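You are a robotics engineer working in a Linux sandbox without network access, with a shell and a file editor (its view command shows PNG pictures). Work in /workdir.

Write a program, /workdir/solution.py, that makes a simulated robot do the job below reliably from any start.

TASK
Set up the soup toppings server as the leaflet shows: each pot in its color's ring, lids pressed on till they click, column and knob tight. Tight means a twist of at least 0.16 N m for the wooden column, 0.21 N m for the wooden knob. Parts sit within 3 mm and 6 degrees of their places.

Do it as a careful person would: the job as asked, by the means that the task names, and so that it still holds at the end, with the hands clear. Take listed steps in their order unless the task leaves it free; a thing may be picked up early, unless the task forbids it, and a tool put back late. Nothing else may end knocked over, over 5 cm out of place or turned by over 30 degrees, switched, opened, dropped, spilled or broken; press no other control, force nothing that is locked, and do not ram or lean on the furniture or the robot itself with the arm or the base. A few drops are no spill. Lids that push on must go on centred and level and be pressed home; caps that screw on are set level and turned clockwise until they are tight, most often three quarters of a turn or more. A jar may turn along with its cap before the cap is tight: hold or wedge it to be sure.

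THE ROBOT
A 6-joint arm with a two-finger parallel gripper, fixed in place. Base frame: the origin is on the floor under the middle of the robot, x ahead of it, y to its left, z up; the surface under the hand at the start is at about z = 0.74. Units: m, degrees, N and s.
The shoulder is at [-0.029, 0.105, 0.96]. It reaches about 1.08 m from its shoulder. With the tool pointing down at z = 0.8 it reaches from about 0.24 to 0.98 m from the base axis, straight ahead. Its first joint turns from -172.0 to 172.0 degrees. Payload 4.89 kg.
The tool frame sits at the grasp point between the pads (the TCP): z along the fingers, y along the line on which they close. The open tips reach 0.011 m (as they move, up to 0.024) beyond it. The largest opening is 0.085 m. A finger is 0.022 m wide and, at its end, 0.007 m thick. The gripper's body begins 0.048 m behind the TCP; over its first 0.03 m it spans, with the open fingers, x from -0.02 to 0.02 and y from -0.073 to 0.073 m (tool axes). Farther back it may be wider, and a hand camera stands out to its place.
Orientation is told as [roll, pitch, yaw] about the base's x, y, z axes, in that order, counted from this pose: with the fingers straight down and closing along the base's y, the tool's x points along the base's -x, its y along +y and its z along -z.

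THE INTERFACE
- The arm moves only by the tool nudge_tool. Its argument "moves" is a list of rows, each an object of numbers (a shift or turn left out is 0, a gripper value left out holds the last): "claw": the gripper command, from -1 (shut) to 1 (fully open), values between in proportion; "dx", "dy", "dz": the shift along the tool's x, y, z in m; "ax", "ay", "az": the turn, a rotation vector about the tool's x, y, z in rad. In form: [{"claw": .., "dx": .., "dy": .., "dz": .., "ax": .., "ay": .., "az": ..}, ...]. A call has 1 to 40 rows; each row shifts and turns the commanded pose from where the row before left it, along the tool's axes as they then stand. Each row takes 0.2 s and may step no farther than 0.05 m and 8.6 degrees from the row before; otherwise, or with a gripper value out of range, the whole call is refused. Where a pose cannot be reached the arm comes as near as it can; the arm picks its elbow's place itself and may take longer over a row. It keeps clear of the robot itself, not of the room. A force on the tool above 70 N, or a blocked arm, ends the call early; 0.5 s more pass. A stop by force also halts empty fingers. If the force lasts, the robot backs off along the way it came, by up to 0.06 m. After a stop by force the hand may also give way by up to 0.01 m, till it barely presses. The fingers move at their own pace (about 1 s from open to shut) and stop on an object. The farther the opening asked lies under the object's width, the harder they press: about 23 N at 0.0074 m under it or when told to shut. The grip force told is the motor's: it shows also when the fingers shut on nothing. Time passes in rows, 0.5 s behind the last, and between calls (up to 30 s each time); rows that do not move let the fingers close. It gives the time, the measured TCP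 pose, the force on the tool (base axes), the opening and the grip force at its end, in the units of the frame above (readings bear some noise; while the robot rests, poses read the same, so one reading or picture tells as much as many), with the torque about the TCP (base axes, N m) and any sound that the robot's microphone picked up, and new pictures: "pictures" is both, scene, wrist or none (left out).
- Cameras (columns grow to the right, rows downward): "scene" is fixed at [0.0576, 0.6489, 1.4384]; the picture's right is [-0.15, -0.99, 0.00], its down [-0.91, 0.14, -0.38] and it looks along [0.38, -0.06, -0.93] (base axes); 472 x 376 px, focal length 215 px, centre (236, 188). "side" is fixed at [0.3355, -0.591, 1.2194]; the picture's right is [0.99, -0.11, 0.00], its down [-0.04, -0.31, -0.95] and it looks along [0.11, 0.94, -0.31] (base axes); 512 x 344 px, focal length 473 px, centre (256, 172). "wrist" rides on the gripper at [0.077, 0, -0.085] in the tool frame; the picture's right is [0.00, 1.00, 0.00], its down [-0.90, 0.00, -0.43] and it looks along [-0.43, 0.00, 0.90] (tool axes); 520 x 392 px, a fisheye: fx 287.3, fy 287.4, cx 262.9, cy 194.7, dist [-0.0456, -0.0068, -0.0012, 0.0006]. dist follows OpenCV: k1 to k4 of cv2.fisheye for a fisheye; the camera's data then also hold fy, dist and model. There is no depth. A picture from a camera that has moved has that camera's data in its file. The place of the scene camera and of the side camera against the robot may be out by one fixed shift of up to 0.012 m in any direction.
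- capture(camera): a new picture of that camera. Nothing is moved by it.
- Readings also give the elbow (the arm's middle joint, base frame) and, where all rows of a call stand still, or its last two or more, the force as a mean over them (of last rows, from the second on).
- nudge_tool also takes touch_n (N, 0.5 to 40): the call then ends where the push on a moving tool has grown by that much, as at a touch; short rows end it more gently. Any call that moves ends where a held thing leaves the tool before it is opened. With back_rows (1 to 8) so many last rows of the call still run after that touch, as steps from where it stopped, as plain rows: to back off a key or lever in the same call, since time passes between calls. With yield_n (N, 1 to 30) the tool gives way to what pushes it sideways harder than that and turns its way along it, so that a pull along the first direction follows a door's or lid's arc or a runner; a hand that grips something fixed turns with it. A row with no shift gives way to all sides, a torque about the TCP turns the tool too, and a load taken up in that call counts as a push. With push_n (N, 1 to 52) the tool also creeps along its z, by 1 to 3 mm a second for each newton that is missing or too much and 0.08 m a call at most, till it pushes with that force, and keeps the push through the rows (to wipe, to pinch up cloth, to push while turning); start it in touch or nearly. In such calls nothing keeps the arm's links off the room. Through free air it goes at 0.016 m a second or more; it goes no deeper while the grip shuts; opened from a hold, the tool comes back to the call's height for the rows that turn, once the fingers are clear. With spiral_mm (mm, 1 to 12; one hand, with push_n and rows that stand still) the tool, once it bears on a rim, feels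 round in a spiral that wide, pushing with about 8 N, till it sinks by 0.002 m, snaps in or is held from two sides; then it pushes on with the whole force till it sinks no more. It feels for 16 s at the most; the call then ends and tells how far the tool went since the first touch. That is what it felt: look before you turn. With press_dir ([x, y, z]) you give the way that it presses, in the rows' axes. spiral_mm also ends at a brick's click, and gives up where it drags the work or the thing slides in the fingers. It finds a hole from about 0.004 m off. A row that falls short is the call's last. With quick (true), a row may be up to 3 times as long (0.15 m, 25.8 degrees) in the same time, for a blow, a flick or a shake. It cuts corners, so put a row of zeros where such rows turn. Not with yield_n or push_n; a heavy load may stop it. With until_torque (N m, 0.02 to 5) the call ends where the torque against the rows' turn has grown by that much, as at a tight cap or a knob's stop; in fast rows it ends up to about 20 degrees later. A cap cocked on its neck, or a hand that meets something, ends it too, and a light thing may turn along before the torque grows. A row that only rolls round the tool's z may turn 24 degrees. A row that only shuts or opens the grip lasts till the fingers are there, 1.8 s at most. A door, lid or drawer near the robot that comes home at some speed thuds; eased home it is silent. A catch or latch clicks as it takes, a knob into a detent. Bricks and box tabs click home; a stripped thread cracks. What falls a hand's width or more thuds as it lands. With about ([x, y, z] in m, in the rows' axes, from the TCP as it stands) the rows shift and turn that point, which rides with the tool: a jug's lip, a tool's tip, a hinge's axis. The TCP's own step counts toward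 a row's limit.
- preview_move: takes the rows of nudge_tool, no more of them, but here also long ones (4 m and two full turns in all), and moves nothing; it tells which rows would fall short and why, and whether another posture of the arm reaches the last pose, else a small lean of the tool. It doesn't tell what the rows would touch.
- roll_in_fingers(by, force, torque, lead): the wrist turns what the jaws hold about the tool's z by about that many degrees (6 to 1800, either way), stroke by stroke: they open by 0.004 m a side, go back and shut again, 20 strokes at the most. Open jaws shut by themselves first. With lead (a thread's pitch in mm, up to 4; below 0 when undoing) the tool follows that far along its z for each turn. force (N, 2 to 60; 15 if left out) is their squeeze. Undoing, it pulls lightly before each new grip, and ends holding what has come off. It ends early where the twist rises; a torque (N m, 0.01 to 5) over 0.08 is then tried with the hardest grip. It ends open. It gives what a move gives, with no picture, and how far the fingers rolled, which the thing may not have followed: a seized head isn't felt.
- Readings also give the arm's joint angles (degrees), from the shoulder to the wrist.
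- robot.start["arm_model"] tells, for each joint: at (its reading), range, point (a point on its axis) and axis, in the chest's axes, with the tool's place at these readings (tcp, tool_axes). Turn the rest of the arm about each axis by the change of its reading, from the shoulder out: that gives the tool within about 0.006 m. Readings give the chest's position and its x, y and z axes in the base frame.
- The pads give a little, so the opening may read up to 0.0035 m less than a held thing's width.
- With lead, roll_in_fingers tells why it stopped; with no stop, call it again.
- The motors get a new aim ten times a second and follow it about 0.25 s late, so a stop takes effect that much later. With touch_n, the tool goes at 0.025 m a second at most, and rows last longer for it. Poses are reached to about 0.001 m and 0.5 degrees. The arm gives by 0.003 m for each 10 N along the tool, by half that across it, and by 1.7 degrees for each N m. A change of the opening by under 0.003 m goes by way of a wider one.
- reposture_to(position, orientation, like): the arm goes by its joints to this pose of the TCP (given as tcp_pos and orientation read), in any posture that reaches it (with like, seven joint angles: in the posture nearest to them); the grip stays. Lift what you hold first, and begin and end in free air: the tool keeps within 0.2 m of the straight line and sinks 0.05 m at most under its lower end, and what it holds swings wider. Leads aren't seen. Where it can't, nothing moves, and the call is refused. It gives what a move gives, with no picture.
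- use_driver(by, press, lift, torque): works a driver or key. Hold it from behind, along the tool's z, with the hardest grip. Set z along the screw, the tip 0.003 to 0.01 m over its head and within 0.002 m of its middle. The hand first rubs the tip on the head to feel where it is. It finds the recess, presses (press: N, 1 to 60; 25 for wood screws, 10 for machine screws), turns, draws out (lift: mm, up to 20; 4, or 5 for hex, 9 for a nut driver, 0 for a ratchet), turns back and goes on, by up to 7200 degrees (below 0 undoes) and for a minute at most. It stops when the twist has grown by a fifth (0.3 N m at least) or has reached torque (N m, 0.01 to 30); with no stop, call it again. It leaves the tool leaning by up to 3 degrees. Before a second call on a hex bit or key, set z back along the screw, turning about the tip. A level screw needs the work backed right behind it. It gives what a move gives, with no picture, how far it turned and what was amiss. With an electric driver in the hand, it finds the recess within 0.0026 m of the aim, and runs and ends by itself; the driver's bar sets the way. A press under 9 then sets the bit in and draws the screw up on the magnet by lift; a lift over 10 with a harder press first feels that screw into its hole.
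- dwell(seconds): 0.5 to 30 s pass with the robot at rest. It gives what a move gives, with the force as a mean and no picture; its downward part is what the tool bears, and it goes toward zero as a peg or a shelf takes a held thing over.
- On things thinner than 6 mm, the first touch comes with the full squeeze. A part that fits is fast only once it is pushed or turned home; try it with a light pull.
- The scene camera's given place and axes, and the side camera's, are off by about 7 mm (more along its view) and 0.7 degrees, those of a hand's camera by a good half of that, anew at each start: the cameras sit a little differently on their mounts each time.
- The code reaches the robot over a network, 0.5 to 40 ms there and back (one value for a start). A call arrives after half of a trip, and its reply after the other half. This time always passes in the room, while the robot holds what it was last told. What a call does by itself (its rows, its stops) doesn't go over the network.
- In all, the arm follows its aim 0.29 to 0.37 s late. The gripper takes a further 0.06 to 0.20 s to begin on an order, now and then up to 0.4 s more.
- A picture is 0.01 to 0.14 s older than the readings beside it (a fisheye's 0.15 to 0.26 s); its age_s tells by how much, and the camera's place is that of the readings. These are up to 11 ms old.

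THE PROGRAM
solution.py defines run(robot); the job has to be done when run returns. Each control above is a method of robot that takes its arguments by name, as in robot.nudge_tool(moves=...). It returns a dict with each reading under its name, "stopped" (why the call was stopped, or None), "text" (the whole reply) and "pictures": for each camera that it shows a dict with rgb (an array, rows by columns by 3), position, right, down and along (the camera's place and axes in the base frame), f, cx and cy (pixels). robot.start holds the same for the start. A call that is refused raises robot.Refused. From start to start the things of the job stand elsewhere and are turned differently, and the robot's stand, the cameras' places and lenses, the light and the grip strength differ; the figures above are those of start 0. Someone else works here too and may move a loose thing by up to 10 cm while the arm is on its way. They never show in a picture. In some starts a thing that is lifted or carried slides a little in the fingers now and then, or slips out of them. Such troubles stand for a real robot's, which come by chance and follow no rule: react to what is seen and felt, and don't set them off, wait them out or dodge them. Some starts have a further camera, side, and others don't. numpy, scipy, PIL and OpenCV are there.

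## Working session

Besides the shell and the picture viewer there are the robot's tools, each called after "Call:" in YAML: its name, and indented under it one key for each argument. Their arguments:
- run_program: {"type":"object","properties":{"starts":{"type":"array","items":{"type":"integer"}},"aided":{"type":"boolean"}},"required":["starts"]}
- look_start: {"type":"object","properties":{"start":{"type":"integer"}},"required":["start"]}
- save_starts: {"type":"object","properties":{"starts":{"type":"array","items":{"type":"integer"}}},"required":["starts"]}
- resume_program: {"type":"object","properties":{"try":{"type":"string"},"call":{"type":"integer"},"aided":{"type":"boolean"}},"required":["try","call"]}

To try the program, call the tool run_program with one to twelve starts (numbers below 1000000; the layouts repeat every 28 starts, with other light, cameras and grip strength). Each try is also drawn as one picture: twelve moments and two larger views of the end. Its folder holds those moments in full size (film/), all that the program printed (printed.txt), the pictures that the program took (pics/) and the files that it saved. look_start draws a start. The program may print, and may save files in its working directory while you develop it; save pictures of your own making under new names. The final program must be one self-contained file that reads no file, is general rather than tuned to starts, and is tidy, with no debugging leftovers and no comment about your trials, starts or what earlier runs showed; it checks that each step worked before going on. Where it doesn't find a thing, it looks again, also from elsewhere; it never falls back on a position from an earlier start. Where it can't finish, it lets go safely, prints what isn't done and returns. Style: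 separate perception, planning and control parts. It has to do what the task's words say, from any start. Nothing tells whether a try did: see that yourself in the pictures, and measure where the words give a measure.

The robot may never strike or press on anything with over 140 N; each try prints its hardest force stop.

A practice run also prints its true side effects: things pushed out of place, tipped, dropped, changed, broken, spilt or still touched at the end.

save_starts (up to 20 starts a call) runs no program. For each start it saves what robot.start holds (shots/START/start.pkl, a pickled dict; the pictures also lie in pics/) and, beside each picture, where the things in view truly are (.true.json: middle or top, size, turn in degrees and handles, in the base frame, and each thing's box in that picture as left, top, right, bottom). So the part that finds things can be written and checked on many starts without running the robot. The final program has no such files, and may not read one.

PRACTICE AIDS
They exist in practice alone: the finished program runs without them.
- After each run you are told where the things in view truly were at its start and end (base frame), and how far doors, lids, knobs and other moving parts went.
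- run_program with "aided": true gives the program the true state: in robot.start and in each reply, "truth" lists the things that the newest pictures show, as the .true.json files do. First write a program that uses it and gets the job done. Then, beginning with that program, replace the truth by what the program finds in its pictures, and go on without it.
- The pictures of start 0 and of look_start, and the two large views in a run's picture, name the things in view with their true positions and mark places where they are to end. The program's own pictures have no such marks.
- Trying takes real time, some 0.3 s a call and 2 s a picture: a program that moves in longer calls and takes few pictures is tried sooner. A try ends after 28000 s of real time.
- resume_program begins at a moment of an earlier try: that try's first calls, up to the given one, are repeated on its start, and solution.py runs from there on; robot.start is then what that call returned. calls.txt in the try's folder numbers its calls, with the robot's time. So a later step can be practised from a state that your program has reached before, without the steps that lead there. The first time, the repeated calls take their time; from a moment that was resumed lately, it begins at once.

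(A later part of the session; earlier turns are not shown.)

```bash
cd /workdir; cat src/f_fallen.py
```

```text
# ======================================================================================
# Perception: a part that has come down on or against other things
# ======================================================================================

class Landing:
    """A grid over the place where a part may have come down."""

    CELL = 0.003
    HALF = 0.18
    DEPTH = 0.2

    def __init__(self, centre, table):
        self.corner = np.r_[centre[:2] - self.HALF, table]
        self.size = (np.array([2 * self.HALF, 2 * self.HALF, self.DEPTH]) / self.CELL).astype(int)

    def cells_of(self, points):
        return np.round((points - self.corner) / self.CELL).astype(int)

    def relief(self, solids, border):
        """The height of the solids, or else of the table, over each cell and over a border of more cells."""
        heights = np.full(self.size[:2] + 2 * border, self.corner[2] + BOARD / 2, np.float32)
        points = np.concatenate([apply(pose, shape.skin(self.CELL / 2)) for shape, pose in solids])
        cells = self.cells_of(points)[:, :2] + border
        inside = ((cells >= 0) & (cells < heights.shape)).all(axis=1)
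        np.maximum.at(heights, tuple(cells[inside].T), points[inside, 2])
        return heights

    def rests(self, shape, solids):
        """The poses in which the shape can rest: turned a little any way, its middle would lie higher.

        They come as pairs: a stance with its middle at the origin, and the places for that middle.
        """
        border = int(np.hypot(shape.radius, shape.height / 2) / self.CELL) + 2
        heights, (rows, cols) = self.relief(solids, border), self.size[:2]
        step = 10 if shape.stubby else 6
        stances = np.array([[turn("z", yaw) @ turn("y", tilt) @ shift(z=-shape.height / 2)
                             for yaw in range(0, 360, step)] for tilt in range(0, 181, step)])
        levels = np.zeros(stances.shape[:2] + (rows, cols), np.float32)
        for index in np.ndindex(stances.shape[:2]):
            points = apply(stances[index], shape.skin(self.CELL))
            points = points[np.argsort(points[:, 2])]
            cells = np.trunc(points[:, :2] / self.CELL).astype(int) + border
            for k in np.unique(cells @ (2 * border, 1), return_index=True)[1]:
                i, j = cells[k]
                np.maximum(levels[index], heights[i:i + rows, j:j + cols] - np.float32(points[k, 2]), out=levels[index])
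        lowest = minimum_filter(levels, (3, 3, 1, 1), mode=("nearest", "wrap", "nearest", "nearest"))
        resting = levels < lowest + 0.0007
        resting[[0, -1], 1:] = False
        for index in np.ndindex(stances.shape[:2]):
            xy = self.corner[:2] + np.argwhere(resting[index]) * self.CELL
            yield stances[index], np.c_[xy, levels[index][resting[index]]]

    def volume(self, views, images):
        """For each cell of the space over the grid, the mean of the images' values in the views that show it."""
        points = self.corner + np.indices(self.size).transpose(1, 2, 3, 0) * self.CELL
        total = count = 0
        for view, image in zip(views, images):
            values, seen = np.moveaxis(view.sample(view.project(points), np.dstack([image, view.free])), -1, 0)
            total, count = total + values * seen, count + seen
        return total / (count + 0.5)

    def mean_at(self, volume, points):
        return volume[tuple(np.moveaxis(np.clip(self.cells_of(points), 0, self.size - 1), -1, 0))].mean(axis=-1)


def evenly(values, count):
    return values[np.linspace(0, len(values) - 1, count).astype(int)]


@functools.cache
def outlines(shape):
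    """The shape's visible edge points and tangents, as seen from its +x side, every ten degrees from above to below."""
    found = []
    for angle in range(0, 181, 10):
        eye = shape.height / 2 * UP + 0.3 * turn("y", angle)[:3, 2]
        points, tangents, outward = shape.edges(eye, 0.002)
        shown = ~shape.hides(points + 0.0005 * outward, eye)
        found.append((evenly(points[shown], 32), evenly(tangents[shown], 32)))
    return np.array(found)


def strange_edges(view, solids):
    """The picture's edge directions, blurred, without the edges of the known solids."""
    strange = view.free.copy()
    for x, y in np.round(view.project(visible_edges(solids, np.eye(4), view, spacing=0.001)[0])).astype(int):
        cv2.circle(strange, (x, y), 2, 0, -1)
    return cv2.GaussianBlur(edge_directions(np.log(view.image + 30), 0.03) * strange[..., None], (0, 0), 1.5)


def outline_votes(shape, middles, axes, view, edges):
    """For each place and axis of the shape, how much of its outline runs along the edges."""
    rays = unit(view.eye - middles)
    cosine = np.sum(rays * axes, axis=1)
    toward = unit(rays - cosine[:, None] * axes)
    turned = np.stack([toward, np.cross(axes, toward), axes], axis=1)
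    seen = outlines(shape)[np.round(np.degrees(np.arccos(np.clip(cosine, -1, 1))) / 10).astype(int)]
    points = middles[:, None] + (seen[:, 0] - shape.height / 2 * UP) @ turned
    pixels = view.project(points)
    x, y = np.moveaxis(unit(view.project(points + 1e-4 * seen[:, 1] @ turned) - pixels), -1, 0)
    straight, diagonal = np.moveaxis(view.sample(pixels, edges), -1, 0)
    return np.mean(straight * (y * y - x * x) - diagonal * 2 * x * y, axis=1)


def spot_fallen(part, views, centre, scene, count):
    """Rough poses in which the part can rest near the centre, and which suit the pictures; best first."""
    shape, others, landing = part.shape, scene.solids(part), Landing(centre, scene.table)
    colours = [tint(view.image, part.colour) if part.colour else LOOKS[part.kind].surface(view) for view in views]
    volume, skin = landing.volume(views, np.float32(colours)), evenly(shape.skin(landing.CELL), 23)
    rows = []
    for stance, middles in landing.rests(shape, others):
        colour = landing.mean_at(volume, middles[:, None] + apply(stance, skin))
        rows.append(np.c_[middles, np.tile(stance[:3, 2], (len(middles), 1)), colour][colour > 0.1])
    rows = np.concatenate(rows)
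    rows = rows[np.argsort(-rows[:, 6])[:200000]]
    middles, axes, score = rows[:, :3], rows[:, 3:6], np.zeros(len(rows))
    outline = FLAT_SPOON if part.kind == "spoon" else shape
    for view in views:
        edges = strange_edges(view, others)
        for first in range(0, len(rows), 5000):
            some = slice(first, first + 5000)
            score[some] += outline_votes(outline, middles[some], axes[some], view, edges) * rows[some, 6]
    poses = []
    while len(poses) < count and score.max(initial=0) > 0:
        best = np.argmax(score)
        poses.append(along(middles[best], axes[best]) @ shift(z=-shape.height / 2))
        score[(np.linalg.norm(middles - middles[best], axis=1) < 0.01) & (axes @ axes[best] > 0.9)] = 0
    return poses


def perches(part, views, centre, scene):
    """The part as it may rest on or against the known things near the centre, the likeliest guess first."""
    found = []
    for pose in spot_fallen(part, views, centre, scene, 12):
        guess = Part(part.kind, pose, part.colour, strayed=True, perched=True)
        guess = measure(guess, best_views(guess, views, 6), scene, part)
        print("PERCH", np.round(apply(pose, part.shape.height / 2 * UP), 3), round(tilt_of(pose)), np.round(guess.middle, 3), round(tilt_of(guess.pose)), round(guess.match, 2), is_at_rest(guess, scene, part))
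        if guess.match > 0.85 * LOOKS[part.kind].match and is_at_rest(guess, scene, part):
            found.append(guess)
    return [guess for guess in distinct(found) if has_colour_of(guess, part, scene)]
```

```bash
cd /workdir; cat src/k_lookout.py src/i_control.py src/g_kinematics.py
```

```text
# ======================================================================================
# Task: looking round
# ======================================================================================

SURVEY_HEIGHT = 1.06
# Distance from the robot, and bearing from the server's.
SURVEY_STOPS = [(0.45, -14), (0.45, -44), (0.68, -46), (0.80, -32), (0.80, -15),
                (0.80, 15), (0.80, 32), (0.68, 46), (0.45, 44), (0.45, 14)]
# Yaw from the server's bearing, pitch, roll and distance.
CALIBRATION_STOPS = [(-110, 10, 0, 0.29), (-50, 25, 0, 0.25), (0, -10, 0, 0.27), (0, 10, 20, 0.28),
                     (50, 25, 0, 0.30), (110, 10, -15, 0.26)]
SEARCH_STOPS = [(-120, -5, 0, 0.32), (-60, -8, 0, 0.32), (0, 15, 0, 0.36), (0, -12, 0, 0.32),
                (60, -8, 0, 0.32), (120, -5, 0, 0.32)]


class Lookout:
    """Takes the hand, with its camera, from place to place, and keeps the scene up to date."""

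    def __init__(self, arm):
        self.arm = arm
        self.scene = Scene(shift(*arm.pose[:2, 3], TABLE_GUESS + SLAB_HEIGHT))
        self.planner = Planner(arm.kinematics, self.scene)
        self.held = self.hold = None    # the part in the hand, and its pose in the tool frame
        self.sight = None               # the line of sight to a held spoon's foot

    def note_hold(self, part=None, hold=None):
        self.held, self.hold, self.sight, self.arm.carrying = part, hold, None, part is not None

    def bearing_of(self, point):
        return bearing(point - self.arm.kinematics.origin)

    def travel(self, goal, opening=None):
        """Goes to the goal by a clear way; the last leg starts afresh from the measured pose."""
        arm, widest = self.arm, max(self.arm.opening, opening or 0.0)
        for _ in range(3):
            corners = self.planner.route(arm.pose, goal, widest, self.held, self.hold)
            if corners is None:
                break
            corners = [pose for pose, before in zip(corners, [arm.pose] + corners)
                       if not np.allclose(pose, before, atol=1e-4)] or [goal]
            stopped = len(corners) > 1 and arm.move(*corners[:-1], opening=opening)
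            stopped = stopped or arm.move(goal, step=0.035, opening=opening)
            if self.held and arm.opening < 0.35 * HANDLING[self.held.kind].width:
                raise Dropped("the fingers are empty")
            if not stopped:
                return
            if stopped != OUT_OF_REACH:
                raise Trouble(f"the hand was stopped on its way: {stopped}")
            easier = self.planner.easier_pose(arm.pose, widest, self.held, self.hold)
            if easier is not None:
                arm.move(easier, step=0.02)
        raise NoWay("no clear way for the hand")

    def look_from(self, pose, opening=None):
        self.travel(pose, opening)
        return self.arm.view()

    def look_round(self, poses):
        """Views from those of the poses that the hand can get to."""
        views = []
        for pose in poses:
            with contextlib.suppress(NoWay):
                views.append(self.look_from(pose, None if self.held else FULL_OPENING))
        return views

    def look_at(self, point, stops):
        """Views of the point; each stop is a yaw from its bearing, a pitch, a roll and a distance."""
        poses = [self.planner.viewpoint(point, self.bearing_of(point) + yaw, distance, FULL_OPENING, pitch, roll)
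                 for yaw, pitch, roll, distance in stops]
        return self.look_round(pose for pose in poses if pose is not None)

    def high_pose(self, distance, direction, yaw=0.0, height=SURVEY_HEIGHT):
        xy = (self.arm.kinematics.origin + distance * heading(direction))[:2]
        return tool_pose((*xy, height), direction + yaw)

    def sweep(self, yaw=0.0, height=SURVEY_HEIGHT):
        """Views of the whole table."""
        middle = self.bearing_of(place_of(self.scene.server))
        poses = [self.high_pose(distance, middle + aside, yaw, height) for distance, aside in SURVEY_STOPS]
        return self.look_round(pose for pose in poses if self.planner.is_free(pose, FULL_OPENING))

    def sweeps(self):
        """Ever new sets of views of the table, lower than the first and from other sides."""
        for yaw, height in ((35, 0.96), (-35, 0.98), (0, 0.93)):
            yield self.sweep(yaw, height)

    def spot_server(self, guess):
        """The server's rough pose, sought from high up: first where it is guessed, then farther round."""
        for aside, distance in ((0, 0.5), (0, 0.62), (-30, 0.5), (30, 0.5), (60, 0.5), (-60, 0.5)):
            view = self.look_from(self.high_pose(distance, self.bearing_of(guess) + aside))
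            pose, score = find_server(view, self.scene.table)
            if score > 0.15:
                return pose
        raise Trouble("the server is not to be seen")

    def survey(self):
        """Finds the server, the leaflet, the table's edges and the parts, and fits the hand camera's mount."""
        arm, scene = self.arm, self.scene
        guess, _ = find_server(View(arm.robot.start["pictures"]["scene"]), TABLE_GUESS)
        arm.move(raised(arm.pose, max(SURVEY_HEIGHT - arm.pose[2, 3], 0)), opening=FULL_OPENING)
        scene.server = self.spot_server(place_of(arm.pose if guess is None else guess))
        views = self.sweep()
        facing = self.bearing_of(place_of(scene.server))
        scene.leaflet = find_leaflet(views, scene.server, facing)
        scene.table_top = find_table_top(views, scene.leaflet)
        scene.server = fit_server(scene.server, showing(views, scene.server), ())
        views += self.look_at(place_of(scene.server), CALIBRATION_STOPS)
        scene.server, arm.mount = calibrate(scene.server, showing(views, scene.server))
        for view in views:
            view.mount = arm.mount
        scene.leaflet = find_leaflet(views, scene.server, facing)
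        self.add_parts(views)
        # An edge of the table or of a board can pass for a lying part, so one sweep is not enough to tell.
        scene.parts = [part for part in scene.parts if not part.lying]
        self.seek(set(COUNTS), views)

    def add_parts(self, views):
        """Looks in the views for the parts that are not yet known."""
        scene = self.scene
        plan = Plan(place_of(scene.server), 0.72)
        for kind, count in scene.missing().items():
            scene.parts += detect(kind, views, plan, scene, count)
            if kind == "pot":
                name_colours(scene)

    def seek(self, kinds, views=()):
        """Sweeps the table till all the parts of these kinds are known; returns whether they are."""
        sweeps = self.sweeps()
        while kinds & self.scene.missing().keys():
            more = next(sweeps, None)
            if more is None:
                return False
            self.add_parts([*views, *more])
        return True

    def need_all(self, kind):
        if not self.seek({kind}):
            raise Trouble(f"a {kind} is not to be seen")

    def guesses(self, part, near):
        """Where a lost part may be: round the given place, then round the server, then on the whole table."""
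        scene, server = self.scene, place_of(self.scene.server)
        for spot in [near, server][:1 + (flat_distance(near, server) > 0.05)]:
            views = self.look_at(np.r_[spot[:2], server[2]], SEARCH_STOPS)
            yield from whereabouts(part, views, Plan(spot, 0.28), scene)[:2]
            yield from perches(part, views, spot, scene)[:3]
        for views in self.sweeps():
            yield from whereabouts(part, views, Plan(server, 0.72), scene)[:3]

    def search(self, part, near):
        """Finds a part anew that is not where it was."""
        for guess in self.guesses(part, near):
            part.pose, part.views, part.strayed = guess.pose, guess.views, True
            part.in_holder, part.perched = guess.in_holder, guess.perched
            if self.confirm(part, self.close_views(part)) and is_at_rest(part, self.scene, part):
                return
        raise Trouble(f"the {part.name} is not to be seen")

    def close_views(self, part):
        """Views of the part from close by; of one that has fallen, from all round."""
        if not (part.lying or part.perched):
            return self.look_at(part.middle, [(-45, -5, 0, 0.2), (30, -5, 0, 0.2)])
        lengthways = wrap(bearing(part.pose[:3, 2]) - self.bearing_of(part.middle), 180)
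        yaws = sorted((wrap(lengthways + aside) for aside in (-40, 40, 180)), key=abs, reverse=True)
        return self.look_at(part.middle, [(yaw, -15, 0, 0.19) for yaw in yaws])

    def confirm(self, part, views):
        """Whether close views show the part about where it is thought to be; if so, it is measured in them."""
        seen = examine(part, views, self.scene) if views else None
        if seen is None:
            return False
        part.pose, part.views, part.match = seen.pose, seen.views, seen.match
        if part.kind == "pot" and not part.lying:
            part.pose, _ = read_label(part, part.views, self.scene.solids(part))
        if part.kind != "spoon":
            return True
        if part.in_holder:
            pose, match = read_bowl(part, views, play=0.0009)
            part.pose = frame(place_of(part.pose), pose[:3, :3])
        else:
            part.pose, match = measure_fallen_spoon(part, views, self.scene)
        print("INBOWL", round(match, 2))
        if match > BOWL_MATCH or (part.in_holder and self.check_spoon(part)):
            return True
        self.scene.vacate(part)
        return False

    def check_spoon(self, spoon):
        """Whether pictures show the bowl where the spoon stands; if so, its pose is turned as they show it."""
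        edgeways = wrap(yaw_of(spoon.pose) - self.bearing_of(spoon.middle), 180)
        for stops in ([(edgeways, 17), (edgeways, -8)], [(-45, -5), (30, -5)], [(-15, -15), (70, 5)]):
            views = self.look_at(apply(spoon.pose, BOWL.centre), [(yaw, pitch, 0, 0.17) for yaw, pitch in stops])
            pose, spoon.match = read_bowl(spoon, views, play=0.0027)
            print("BOWL", round(wrap(yaw_of(pose) - yaw_of(self.scene.server))), round(spoon.match, 2), np.round((place_of(pose) - place_of(spoon.pose)) * 1000, 1))
            if spoon.match > BOWL_MATCH:
                spoon.pose = frame(place_of(spoon.pose), pose[:3, :3])
                return True
        spoon.match = 0.0
        return False

    def check_server(self, view):
        """Whether the view shows the server where it was; if not, it is measured anew from several sides."""
        scene = self.scene

        def others():
            return [solid for part in scene.parts if part.placed for solid in solids_of(part.body, part.pose)]

        if server_is_at(scene.server, [view], others() + solids_of(self.held.body, self.arm.pose @ self.hold)):
            return True
        for spot in (lambda _: scene.server, self.spot_server):
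            scene.move_server(spot(place_of(scene.server)))
            views = self.look_at(place_of(scene.server), [(yaw, 5, 0, 0.34) for yaw in (-100, -35, 35, 100)])
            pose = fit_server(scene.server, views, others())
            if server_is_at(pose, views, others()):
                scene.move_server(pose)
                return False
        raise Trouble("the server is not to be seen")


# ======================================================================================
# Control
# ======================================================================================

OUT_OF_REACH = "out of reach"


class Trouble(Exception):
    """A step did not work."""


class NoWay(Trouble):
    """The hand cannot get to where it is to go."""


class Dropped(Trouble):
    """The held part has left the fingers."""


class Arm:
    """Moves the tool, and keeps the newest readings."""

    MAX_ROWS = 40

    def __init__(self, robot):
        self.robot = robot
        self.kinematics = Kinematics(robot.start)
        self.reading = robot.start
        self.mount = np.eye(4)
        self.sounds = ""
        self.carrying = False

    @property
    def pose(self):
        axes = Rotation.from_euler("xyz", self.reading["orientation"], degrees=True).as_matrix()
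        return frame(self.reading["tcp_pos"], axes) @ POINTING_DOWN

    @property
    def opening(self):
        return self.reading["gripper_width"]

    @property
    def snapped(self):
        """Whether a lid has clicked since the sounds were last cleared."""
        return "snap" in self.sounds

    @property
    def stopped(self):
        """Why the last call ended early, or None."""
        return self.reading["stopped"] or (OUT_OF_REACH if OUT_OF_REACH in self.reading["text"] else None)

    def call(self, name, **arguments):
        """Runs one control; returns why it ended early, or None."""
        self.reading = getattr(self.robot, name)(**arguments)
        self.sounds += str(self.reading.get("heard") or "")
        if self.carrying and "left the tool" in (self.stopped or ""):
            raise Dropped("the part slipped out of the fingers")
        return self.stopped

    def run_rows(self, rows, **options):
        for first in range(0, len(rows), self.MAX_ROWS):
            if self.call("nudge_tool", moves=rows[first:first + self.MAX_ROWS], **options):
                break
        return self.stopped

    def move(self, *targets, step=0.045, twist=8.0, opening=None, rest=1, **options):
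        """Goes from the measured pose through the targets, pausing at each."""
        rows = []
        for start, target in zip((self.pose, *targets), targets):
            poses = self.kinematics.line(start, target, step, twist)
            for change in np.linalg.inv(poses[:-1]) @ poses[1:]:
                values = np.r_[place_of(change), Rotation.from_matrix(change[:3, :3]).as_rotvec()]
                rows.append(dict(zip(("dx", "dy", "dz", "ax", "ay", "az"), map(float, values))))
            rows += [{} for _ in range(rest)]
        if opening is not None:
            rows[0]["claw"] = self.claw(opening)
        return self.run_rows(rows, **options)

    def slide(self, offset, step=0.002, **options):
        """Shifts the tool along the base's axes, on top of whatever it presses with."""
        count = int(np.ceil(np.linalg.norm(offset) / step + 1e-9))
        row = dict(zip(("dx", "dy", "dz"), map(float, self.pose[:3, :3].T @ offset / count)))
        return self.run_rows([dict(row) for _ in range(count)], **options)

    def settle(self, target, point=(0, 0, 0), within=0.0004, **options):
        """Goes to the target, and corrects till a point of the tool stands over its place."""
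        stopped = self.move(target, step=0.01, **options)
        for _ in range(6):
            error = apply(target, point) - apply(self.pose, point)
            if stopped or (np.hypot(*error[:2]) < within and abs(error[2]) < 0.001):
                break
            stopped = self.slide(0.6 * error, **options)
        return stopped

    def roll(self, angle, pace=23.0, **options):
        """Rolls the tool about its z, by up to pace degrees a row; a positive angle screws in."""
        count = int(np.ceil(abs(angle) / pace + 1e-9))
        return self.run_rows([{"az": float(np.radians(angle / count))} for _ in range(count)], **options)

    @staticmethod
    def claw(opening):
        return float(np.clip(2 * opening / FULL_OPENING - 1, -1, 1))

    def set_opening(self, opening):
        self.run_rows([{"claw": self.claw(opening)}])
        return self.opening

    def force(self):
        """The mean force on the tool at rest."""
        self.call("dwell", seconds=0.8)
        return np.array(self.reading.get("mean force", self.reading["force"]), float)

    def twist(self, count):
        """The mean of so many readings of the torque against screwing in, the newest reading first."""
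        values = [self.reading["ft_torque"][2]]
        while len(values) < count:
            self.call("dwell", seconds=0.5)
            values.append(self.reading["ft_torque"][2])
        return float(np.mean(values))

    def view(self):
        """The hand camera's picture, once the arm has come to rest."""
        self.run_rows([{}], pictures="wrist")
        return View(self.reading["pictures"]["wrist"], self.pose, self.opening, self.mount)


# ======================================================================================
# Planning: reach
# ======================================================================================

POINTING_DOWN = frame(axes=np.diag([-1.0, 1.0, -1.0]))

# Angles of the first joint, and how far the upper arm can lean back there before it meets the robot's body.
BACKWARD_LEAN = (15, 33, 45, 73, 97, 108, 130), (28, 20, 16.5, 15, 6, -2, -20)


def tool_pose(position, yaw, pitch=0.0, roll=0.0):
    """A tool pose that points down, then leans about its own y (pitch) and x (roll).

    With pitch 0 the hand camera stands behind the TCP and looks along the yaw.
    """
    return frame(position) @ turn("z", yaw) @ POINTING_DOWN @ turn("y", pitch) @ turn("x", roll)


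class Kinematics:
    """The arm's build, taken from the robot's own model. The methods take one pose or an array of them."""

    def __init__(self, start):
        model = start["arm_model"]
        chest = frame(start["chest position"], np.array(start["chest axes"]).T)
        points, axes = apply(chest, model["point"]), np.array(model["axis"]) @ chest[:3, :3].T
        across = axes[1]
        self.origin = np.r_[points[0, :2], points[1, 2]]
        self.upper, self.fore = (np.linalg.norm(np.cross(points[b] - points[a], across)) for a, b in ((1, 3), (3, 4)))
        self.offset = (points[5] - self.origin) @ across
        self.side = (points[5] - points[4]) @ across
        self.link = abs((points[6] - points[5]) @ axes[5])
        self.hand = (apply(chest, model["tcp"]) - points[5]) @ axes[6]
        self.roll_limit = min(np.abs(model["range"][6])) - 8

    def wrist(self, poses):
        """The wrist's three joints, from the hand back to the forearm."""
        z = poses[..., :3, 2]
        centre = poses[..., :3, 3] - self.hand * z
        x, y, _ = np.moveaxis(centre - self.origin, -1, 0)
        pan = np.arctan2(y, x) - np.arcsin(self.offset / np.maximum(np.hypot(x, y), abs(self.offset)))
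        across = np.stack([-np.sin(pan), np.cos(pan), 0 * pan], axis=-1)
        middle = centre - self.link * unit(np.cross(z, across))
        return centre, middle, middle - self.side * across

    def roll(self, poses):
        """The last joint's angle."""
        centre, middle, _ = self.wrist(poses)
        x, y = (np.sum(poses[..., :3, i] * (centre - middle), axis=-1) for i in (0, 1))
        return np.degrees(np.arctan2(y, -x))

    def spare(self, poses):
        """How far the arm is from being stretched out, from being folded, and from meeting the robot's body."""
        x, y, z = np.moveaxis(self.wrist(poses)[2] - self.origin, -1, 0)
        aside = self.offset - self.side
        out = np.sqrt(np.maximum(x * x + y * y - aside ** 2, 1e-6))
        span, pan = np.hypot(out, z), np.degrees(np.arctan2(y, x) - np.arctan2(aside, out))
        bend = np.arccos(np.clip((self.upper ** 2 + span ** 2 - self.fore ** 2) / (2 * self.upper * span), -1, 1))
        room = np.radians(np.interp(pan, *BACKWARD_LEAN)) + np.arctan2(out, z) - bend
        return np.min([self.upper + self.fore - span, span - 0.2, room * self.upper], axis=0)

    def reaches(self, poses, spare=0.012):
        return (self.spare(poses) >= spare) & (np.abs(self.roll(poses)) <= self.roll_limit)

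    def drawn_in(self, pose, by=0.0):
        """The pose drawn toward the robot by so much, and then in or out till it is within reach; the roll stays."""
        inward = unit((self.origin - place_of(pose)) * (1, 1, 0))
        poses = (moved(pose, (by + extra / 100) * inward) for extra in sorted(range(-20, 30), key=abs))
        near = next((p for p in poses if self.spare(p) >= 0.012), pose)
        return near @ turn("z", wrap(self.roll(pose) - self.roll(near)))

    def line(self, a, b, step, twist):
        """The poses from a to b in even steps, with the wrist rolling the way that its joint allows."""
        span, rolls = place_of(b) - place_of(a), (self.roll(a), self.roll(b))
        lean = Rotation.from_matrix(swing(a[:3, 2], b[:3, 2])).as_rotvec()
        count = int(np.ceil(max(np.linalg.norm(span) / step, 1)))
        count = max(count, int(np.hypot(rolls[1] - rolls[0], np.degrees(np.linalg.norm(lean))) / twist))
        while True:
            shares = np.linspace(0, 1, count + 1)[:, None]
            poses = np.tile(a, (count + 1, 1, 1))
            poses[:, :3, 3] += shares * span
            poses[:, :3, :3] = Rotation.from_rotvec(shares * lean).as_matrix() @ a[:3, :3]
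            missing = np.radians(np.linspace(*rolls, count + 1) - self.roll(poses))
            poses[:, :3, :3] = poses[:, :3, :3] @ Rotation.from_rotvec(missing[:, None] * UP).as_matrix()
            turns = Rotation.from_matrix(poses[:, :3, :3])
            if np.degrees((turns[:-1].inv() * turns[1:]).magnitude().max()) <= twist:
                return poses
            count += 1
```

```bash
cd /workdir; cat src/m_task.py
```

```text
# ======================================================================================
# Task: handling the parts
# ======================================================================================

# Where a part is tried, one place after the other, if it does not go in at once; in units of its play.
SEARCH_PATTERN = [np.zeros(3)] + [r * heading(a) for r, first in ((1, 0), (2, 30))
                                  for a in first + np.array([0, 180, 60, 240, 120, 300])]
# A held spoon is looked at against several backgrounds, with the tool shifted like this.
SIGHTING_STOPS = [shift(y=0.02, z=-0.02), shift(y=-0.02, z=-0.008)]


class Fitter(Lookout):
    """Takes a part, sets it in its place, and makes sure that it sits there."""

    ATTEMPTS = 6

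    def install(self, part, seat_in_server):
        """Brings the part to its seat, which is given in the server's frame."""
        for _ in range(self.ATTEMPTS):
            try:
                turned = self.pick_up(part, self.scene.server @ seat_in_server)
                if not self.set_in(seat_in_server @ turned):
                    print(f"The {part.name} does not go in; taking it anew.")
                    self.put_aside()
                elif (part.kind == "lid" and self.arm.snapped) or self.check_seated(part):
                    return
                else:
                    print(f"The {part.name} does not sit right; taking it again.")
            except Dropped:
                print(f"The {part.name} slipped out of the fingers; looking for it.")
                self.find_dropped(part, self.scene.server @ seat_in_server)
        raise Trouble(f"the {part.name} does not stay in its place")

    def find_dropped(self, part, seat):
        """Finds the part that has left the fingers; it may have come down on its seat, or back into its holder."""
        last, holders = place_of(self.arm.pose @ self.hold), self.scene.holders
        way_back = place_of(part.pose) - last
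        self.note_hold()
        self.arm.set_opening(HANDLING[part.kind].release)
        self.withdraw()
        if flat_distance(last, place_of(seat)) < 0.01:
            part.pose = raised(seat, HANDLING[part.kind].thread)
            if self.check_seated(part):
                part.placed = False
                return
        if part.kind == "spoon" and holders and flat_distance(last, place_of(holders[-1])) < 0.03:
            part.pose, part.in_holder = holders.pop(), True
        else:
            # The hand has gone on a little since the part fell.
            part.pose = shift(*last[:2], self.scene.table)
            self.search(part, last + unit(way_back) * min(np.linalg.norm(way_back), 0.05))

    def pick_up(self, part, seat):
        """Takes the part so that it can go to its seat; returns how it will be turned there.

        Where no grip does that, the part is first stood or laid on a clearing, or else drawn into the open.
        """
        searched, futile = False, []
        for _ in range(8):
            shunned = []
            grip = self.take(part, seat, "seat", shunned)
            if grip:
                return grip.turn
            if self.move_to_clearing(part, shunned):
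                continue
            if shunned and part.lying:
                # What stops the fingers runs alongside the part, so drawing it lengthways is no use.
                futile += [part.pose[:3, 2], -part.pose[:3, 2]]
            if not searched:
                self.search(part, part.middle)
                searched = True
            elif not self.drag(part, futile):
                break
        raise Trouble(f"the {part.name} cannot be gripped where it is")

    def move_to_clearing(self, part, shunned):
        """Stands the part on a clearing, or else lays it there; returns whether it could be gripped for that."""
        for purpose in ("stand", *LAYINGS):
            clearing = self.planner.choose_clearing(part, purpose)
            grip = self.take(part, clearing, purpose, shunned)
            if grip:
                self.set_down(clearing, grip.turn)
                return True
        return False

    def drag(self, part, futile):
        """Draws the part along under the shut fingertips, and finds it anew; returns whether there was a way to.

        The way is added to futile if the part has not come along, else the way back.
        """
        arm, plan = self.arm, None if part.in_holder else self.planner.choose_drag(part, futile)
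        if plan is None:
            return False
        (tool, way), before = plan, part.middle
        self.travel(tool @ shift(z=-STANDOFF), 0.0)
        if not arm.move(raised(tool, 0.008), step=0.005, touch_n=3):
            arm.slide(-(tool[2, 3] - self.scene.table) * UP, touch_n=2)
        press = dict(push_n=4, press_dir=(-arm.pose[2, :3]).tolist())
        arm.run_rows([{} for _ in range(5)], **press)
        arm.slide(way, step=0.003, touch_n=10, **press)
        arm.slide(0.004 * UP)
        self.withdraw()
        part.pose = moved(part.pose, way)
        self.search(part, part.middle)
        futile.append(way if flat_distance(part.middle, before) < DRAG / 3 else -way)
        return True

    def take(self, part, seat, purpose, shunned):
        """Grips and lifts the part; returns the grip, or None if none suits the seat or gets a hold.

        The tool poses at which the fingers get no hold are added to shunned.
        """
        misses = 0
        for _ in range(self.ATTEMPTS):
            grip = self.planner.choose_grip(part, seat, self.arm.pose, shunned, purpose)
            if grip and not self.inspect(part, grip):
                print(f"The {part.name} is not where it was; looking for it.")
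                self.search(part, part.middle)
                continue
            grip = self.planner.choose_grip(part, seat, self.arm.pose, shunned, purpose)
            if not grip:
                break
            if self.grasp(part, part.pose @ grip.tool, grip.opening, handling_of(part, purpose).width):
                self.note_taken(part, grip)
                if not (purpose == "seat" and self.is_on_thread(seat)):
                    self.arm.move(raised(self.arm.pose, HANDLING[part.kind].lift), step=0.012)
                return grip
            shunned.append(part.pose @ grip.tool)
            misses += 1
            if misses == 2:
                break
        return None

    def inspect(self, part, grip):
        """Measures the part from close by, on the way to the grip; returns whether it is still there."""
        if part.kind == "spoon" and not (part.in_holder or part.lying or part.perched):
            return self.check_spoon(part)
        approach = part.pose @ grip.tool @ shift(z=-STANDOFF)
        if part.kind == "spoon" or part.lying or part.perched or angle_between(approach[:3, 2], -UP) > 52:
            views = self.close_views(part)
        else:
            poses = self.planner.beside(approach, grip.opening, self.arm.pose), approach
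            wide = max(grip.opening, 0.06)
            views = [self.look_from(pose, wide if self.planner.is_free(pose, wide) else grip.opening)
                     for pose in poses if pose is not None]
        return self.confirm(part, views)

    def grasp(self, part, tool, opening, width):
        """Goes down to the tool pose and shuts the fingers; returns whether they hold the part, which is so wide."""
        arm, approach = self.arm, tool @ shift(z=-STANDOFF)
        self.travel(approach, opening)
        if not arm.move(tool @ shift(z=-0.005), step=0.005, touch_n=3):
            arm.settle(tool, within=0.0009, touch_n=4)
        if np.linalg.norm(place_of(arm.pose) - place_of(tool)) < (0.004 if part.lying else 0.0022):
            # A lying spoon is so thin that the fingertips must go right down to what it lies on.
            if part.lying and part.kind == "spoon" and arm.slide(-0.004 * UP, step=0.001, touch_n=2):
                arm.slide(0.001 * UP)
            if -0.004 < arm.set_opening(0) - width < 0.003:
                return True
            arm.set_opening(opening)
        arm.move(approach, step=0.015)
        return False

    def note_taken(self, part, grip):
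        """Notes how the part sits in the fingers, which have centred it."""
        off = apply(inverse(self.arm.pose), place_of(part.pose @ grip.tool))
        self.note_hold(part, moved(inverse(grip.tool), off * (1, 0, 1)))
        self.scene.vacate(part)

    def is_on_thread(self, seat):
        """Whether the held part is one that screws on, and stands on its stud."""
        handling = HANDLING[self.held.kind]
        near = flat_distance(place_of(self.arm.pose @ self.hold), place_of(seat)) < 0.005
        return handling.tight > 0 and near and self.gap_over(seat) < handling.entry

    def hover(self, seat):
        """Brings the held part over the seat and measures how it sits in the fingers; returns the view."""
        over = raised(seat, HANDLING[self.held.kind].hover) @ inverse(self.hold)
        hanging = self.held.kind == "spoon" and tilt_of(seat) < 45
        asides = [over @ aside for aside in SIGHTING_STOPS if hanging and shows_handle(self.hold)]
        views = [self.look_from(pose) for pose in [*filter(self.arm.kinematics.reaches, asides), over]]
        if hanging:
            self.hold, self.sight = measure_spoon_hold(self.hold, views)
        elif self.held.kind != "spoon":
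            self.hold = measure_hold(self.held, self.hold, views[-1])
        return views[-1]

    def gap_over(self, seat):
        return (self.arm.pose @ self.hold)[2, 3] - seat[2, 3]

    def sink(self, seat, force=3.0):
        """Lowers the held part till it meets something; returns how far over the seat it then is."""
        self.arm.slide(-(max(self.gap_over(seat), 0) + 0.002 + 0.0004 * force) * UP, touch_n=force)
        return self.gap_over(seat)

    def aim_at(self, seat, height):
        self.arm.settle(raised(seat, height) @ inverse(self.hold), point=place_of(self.hold), touch_n=5)

    def set_down(self, clearing, turned):
        """Sets the held part down on a free place or into an empty holder, turned as given."""
        part, place = self.held, clearing @ turned
        others = [holder for holder in self.scene.holders if holder is not clearing]
        self.hover(place)
        if len(others) == len(self.scene.holders):
            self.aim_at(place, 0.005 + HANDLING[part.kind].slack * place[2, 2])
            self.sink(place)
        elif self.insert(place):
            self.scene.holders, part.in_holder = others, True
        else:
            self.arm.move(raised(self.arm.pose, HANDLING[part.kind].lift), step=0.012)
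            self.put_aside("lay")
            return
        self.let_go(place)
        if part.lying or (part.kind == "spoon" and not part.in_holder):
            part.pose = clearing
            self.search(part, place_of(clearing))

    def put_aside(self, purpose="stand"):
        """Sets the held part down on a free place."""
        clearing = self.planner.choose_clearing(self.held, purpose)
        turned = self.planner.choose_turn(self.held, self.hold, raised(clearing, 0.01))
        if turned is None:
            raise Trouble(f"there is no place to set the {self.held.name} down")
        self.set_down(clearing, turned)

    def let_go(self, pose):
        """Opens the fingers and draws the hand back; the part is left at the given pose."""
        part = self.held
        part.pose = pose
        self.note_hold()
        self.arm.set_opening(max(HANDLING[part.kind].release, self.arm.opening + 0.007))
        self.withdraw()

    def withdraw(self):
        clear = self.arm.pose @ shift(z=-STANDOFF)
        if self.arm.move(clear, step=0.018):
            self.arm.move(clear, step=0.018)

    def set_in(self, seat_in_server):
        """Sets the held part into its seat, fastens it as it needs, and lets go; returns whether it went in."""
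        part, handling = self.held, HANDLING[self.held.kind]
        if not (self.is_on_thread(self.scene.server @ seat_in_server) or self.bring_in(seat_in_server)):
            return False
        seat = part.pose = self.scene.server @ seat_in_server
        if handling.tight:
            self.screw_down(seat)
        if part.kind == "lid" and not self.arm.snapped:
            self.sink(seat, force=12.0)
        self.let_go(seat)
        if part.kind == "lid":
            self.press_home(part)
        part.placed = True
        return True

    def bring_in(self, seat_in_server):
        """Takes the held part to its seat, wherever the server now stands, and into it; returns whether it is in."""
        for _ in range(2):
            if not self.check_server(self.hover(self.scene.server @ seat_in_server)):
                self.hover(self.scene.server @ seat_in_server)
            if self.insert(self.scene.server @ seat_in_server):
                return True
            self.arm.move(raised(self.arm.pose, HOVER + HANDLING[self.held.kind].slack), step=0.012)
        return False

    def insert(self, seat):
        """Lowers the held part into its seat, feeling for the way in; returns whether it got there."""
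        arm, handling = self.arm, HANDLING[self.held.kind]
        arm.sounds, gap = "", handling.entry + handling.slack
        for offset in SEARCH_PATTERN[:self.sight is not None] + SEARCH_PATTERN:
            self.aim_at(moved(seat, handling.play * offset), max(gap, handling.entry) + 0.003)
            unloaded = arm.force()
            gap = self.sink(seat)
            if gap > handling.entry - handling.bite and handling.tight:
                arm.run_rows([{}, {}, {}], push_n=8, spiral_mm=3)
                gap = self.gap_over(seat)
                if gap > handling.entry - handling.bite and self.thread_holds(unloaded):
                    return True
            if gap < handling.entry - handling.bite:
                break
            # The rim tells how far the part has slid down.
            self.hold = swung_onto(self.hold, self.sight, gap - handling.entry, gap - handling.entry)
            arm.slide(0.004 * UP)
        else:
            return False
        for _ in range(6):
            if gap < handling.thread + 0.0013 or arm.snapped:
                break
            aside = (arm.force() - unloaded) * (1, 1, 0)
            arm.slide(0.0003 * aside * min(1.0, 3.0 / np.linalg.norm(aside)) + 0.0005 * UP)
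            gap = self.sink(seat)
        return gap < handling.thread + 0.003 or arm.snapped or handling.tight > 0 or self.is_well_in(seat)

    def is_well_in(self, seat):
        """Whether the held part, which has met something early, is so far in that it may be let go."""
        handling = HANDLING[self.held.kind]
        if self.held.kind == "spoon":
            return True
        self.hold = measure_hold(self.held, self.hold, self.arm.view())
        pose = self.arm.pose @ self.hold
        return (self.gap_over(seat) < handling.entry - handling.bite and tilt_of(pose) < 6
                and flat_distance(place_of(pose), place_of(seat)) < 0.003)

    def thread_holds(self, unloaded):
        """Whether the thread has taken the part that is pressed onto it; that is tried with a light pull."""
        self.arm.slide(0.005 * UP, step=0.001)
        if (self.arm.force() - unloaded)[2] > -4:
            return False
        self.arm.slide(-0.003 * UP, step=0.001)
        return True

    def press_home(self, lid):
        """Unless the lid has clicked, presses it with both fingertips on its rim till it does."""
        arm, opening = self.arm, 0.04
        tips = shift(z=lid.shape.height) @ POINTING_DOWN @ shift(z=-fingertip_reach(opening))
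        tools = [tool for tool in lid.pose @ TURNS @ tips if arm.kinematics.reaches(raised(tool, 0.03))]
        nearest = sorted(tools, key=lambda tool: abs(arm.kinematics.roll(tool) - arm.kinematics.roll(arm.pose)))
        for tool, force in zip(nearest[::12], (25, 32, 38)):
            if arm.snapped:
                return
            self.travel(raised(tool, 0.03), opening)
            arm.settle(raised(tool, 0.013), within=0.001)
            arm.slide(-(0.016 + 0.0004 * force) * UP, touch_n=force)
            self.withdraw()
        if not arm.snapped:
            print("A lid was pressed hard but no click was heard.")

    def check_seated(self, part):
        """Whether pictures show the part on its seat; if it sits higher or aslant, its pose is the measured one."""
        if part.kind == "spoon":
            part.placed = self.check_spoon(part)
            return part.placed
        seat, others = part.pose, self.scene.solids(part)
        part.views = [self.arm.view()]
        for stops in ([(40, -10, 0, 0.24)], [(-40, -10, 0, 0.24)], []):
            pose, match = measure_seated(part, seat, part.views, others)
            off = place_of(pose) - place_of(seat)
            print("SEATED", part.name, np.round(off * 1000, 1), round(match, 2))
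            upright = part.kind != "pot" or not part.strayed or roughness(pose, part.views[:1], []) >= ROUGH
            if upright and match > LOOKS[part.kind].match and np.hypot(*off[:2]) < 0.0028 and off[2] < 0.0018:
                return True
            part.views += self.look_at(part.middle, stops)
        seen = measure(part, part.views, self.scene, part)
        if seen.lowest > seat[2, 3] - 0.003:
            part.pose = seen.pose
        part.placed = False
        return False

    def regrip(self, part, angle):
        """Takes the standing part anew, upright, so that the hand can roll by as much of the angle as may be."""
        arm = self.arm
        tool = self.planner.choose_stroke(part, angle)
        arm.set_opening(HANDLING[part.kind].width + 0.014)
        arm.roll(arm.kinematics.roll(tool) - arm.kinematics.roll(arm.pose))
        arm.settle(tool, within=0.0005)
        unloaded = arm.twist(2)
        if abs(arm.set_opening(0) - HANDLING[part.kind].width) > 0.004:
            raise Trouble(f"the fingers get no hold on the {part.name}")
        self.hold = inverse(arm.pose) @ part.pose
        return unloaded

    def screw_down(self, seat):
        """Turns the held part down its thread, stroke by stroke, and then tight."""
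        arm, part, handling = self.arm, self.held, HANDLING[self.held.kind]
        turned, stops = 0.0, 0
        for stroke in range(14):
            part.pose = raised(seat, max(handling.thread - turned / 360 * THREAD_PITCH, 0))
            if stroke or angle_between(arm.pose[:3, 2], -UP) > 2:
                self.regrip(part, 360)
                arm.slide(-THREAD_PITCH * UP)
            before = arm.kinematics.roll(arm.pose)
            stops = stops + 1 if arm.roll(self.planner.roll_room(part, arm.pose, 360), until_torque=0.1) else 0
            turned += arm.kinematics.roll(arm.pose) - before
            if stops > (0 if turned > 0.5 * 360 * handling.thread / THREAD_PITCH else 2):
                part.pose = seat
                if self.tighten(part):
                    return
        raise Trouble(f"the {part.name} does not get tight")

    def tighten(self, part):
        """Twists in small steps till the wrist feels well over the twist that makes the part tight."""
        arm, tight = self.arm, HANDLING[part.kind].tight
        unloaded, twists, most = self.regrip(part, 180), [0.0, 0.0], 0.0
        arm.roll(90, pace=3, until_torque=tight)
        while most < 1.6 * tight and len(twists) < 32:
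            arm.roll(2.5)
            twists.append(arm.twist(1) - unloaded)
            most = max(most, np.mean(twists[-3:]))
        print("TIGHT", part.name, round(most, 3), round(unloaded, 3), np.round(twists[2:], 2))
        print(f"The {part.name} took a twist of {most:.2f} N m.")
        return most > tight + 0.05

    def label_error(self, pot, ring):
        """Measures where the pot stands in its ring; returns by how much its label is turned from the leaflet's way."""
        seat, others = self.scene.server @ ring, self.scene.solids(pot)
        ahead = yaw_of(seat) + 90 - self.bearing_of(pot.middle)
        for asides in ((-55, 55), (180,), (0,)):
            yaws = sorted((wrap(ahead + aside) for aside in asides), key=abs)
            pot.views += self.look_at(pot.middle, [(yaw, -15, 0, 0.2) for yaw in yaws])
            pose, _ = measure_seated(pot, seat, pot.views, others, rise=0.0)
            offset = place_of(pose) - place_of(seat)
            pot.pose = moved(seat, offset * min(0.7, RING_PLAY / (np.linalg.norm(offset) + 1e-9)))
            pose, margin = read_label(pot, pot.views, others)
            if margin > 3:
                break
        print("LABEL", pot.name, round(wrap(yaw_of(pose) - yaw_of(seat)), 1), round(margin, 1), len(pot.views), np.round(offset * 1000, 1))
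        pot.views = []
        return wrap(yaw_of(pose) - yaw_of(seat)) if margin > 1 else 0.0

    def turn_back(self, part, angle, width):
        """Turns a seated part clockwise where it stands, by as much of the angle as the hand can."""
        tool = self.planner.choose_stroke(part, angle)
        if self.grasp(part, tool, width + 0.0105, width):
            angle = self.planner.roll_room(part, tool, angle)
            self.arm.roll(angle, pace=10)
            self.arm.set_opening(HANDLING[part.kind].release)
            self.withdraw()
            part.pose = part.pose @ turn("z", -angle)

    def face_ahead(self, part, seat_in_server):
        """Turns a pot or a spoon on its seat till its label or its bowl faces the way that the leaflet shows."""
        for _ in range(4):
            if part.kind == "pot":
                error, width = self.label_error(part, seat_in_server), HANDLING["pot"].width
            else:
                error, width = wrap(yaw_of(part.pose) - yaw_of(self.scene.server)), BOWL_THICKNESS
            if abs(error) < 3.5:
                return
            self.turn_back(part, error, width)
            if not self.check_seated(part):
                self.install(part, seat_in_server)


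# ======================================================================================
# Task: the leaflet's steps
# ======================================================================================

class Assembly(Fitter):
    """The steps of the leaflet, in its order."""

    def easiest(self, kind, seat_of):
        """Of the loose parts of this kind, the one that can be gripped best."""
        def cost(part):
            grip = self.planner.choose_grip(part, self.scene.server @ seat_of(part), self.arm.pose)
            return grip.cost if grip else np.inf

        self.need_all(kind)
        return min(self.scene.loose(kind), key=cost)

    def set_pots(self):
        def ring_of(pot):
            return RING_PLACES[list(HUES).index(pot.colour)]

        for _ in range(COUNTS["pot"]):
            pot = self.easiest("pot", ring_of)
            self.install(pot, ring_of(pot))
            self.face_ahead(pot, ring_of(pot))

    def press_on_lids(self):
        for pot in self.scene.all_of("pot"):
            seat = inverse(self.scene.server) @ raised(pot.pose, LID_SEAT)
            self.install(self.easiest("lid", lambda _: seat), seat)

    def stack(self, kind):
        self.need_all(kind)
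        self.install(self.scene.all_of(kind)[0], shift(z=STACK_SEATS[kind]))

    def set_spoons(self):
        for socket in SOCKET_PLACES:
            spoon = self.easiest("spoon", lambda _: socket)
            self.install(spoon, socket)
            self.face_ahead(spoon, socket)

    def steps(self):
        return [("finding the parts", self.survey),
                ("the pots in their rings", self.set_pots),
                ("the lids on the pots", self.press_on_lids),
                ("the column", lambda: self.stack("column")),
                ("the dish", lambda: self.stack("dish")),
                ("the knob", lambda: self.stack("knob")),
                ("the spoons in their sockets", self.set_spoons)]

    def stand_clear(self):
        """Sets down whatever is in the hand, and takes the hand up and away from the server."""
        try:
            if self.held and not self.is_on_thread(self.held.pose):
                self.put_aside()
        except Trouble:
            self.arm.carrying = False
            self.sink(shift(z=self.scene.table))
        if self.held:
            self.let_go(self.arm.pose @ self.hold)
        self.travel(self.high_pose(0.42, self.bearing_of(place_of(self.scene.server))))


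def run(robot):
    job = Assembly(Arm(robot))
    steps = job.steps()
    for done, (name, step) in enumerate(steps):
        try:
            step()
        except (Trouble, robot.Refused) as trouble:
            print(f"Stopped: {trouble}. Not done: {', '.join(name for name, _ in steps[done:])}.")
            break
        print(f"Done: {name}.")
    try:
        job.stand_clear()
    except (Trouble, robot.Refused) as trouble:
        print(f"The hand could not be taken clear: {trouble}.")
```

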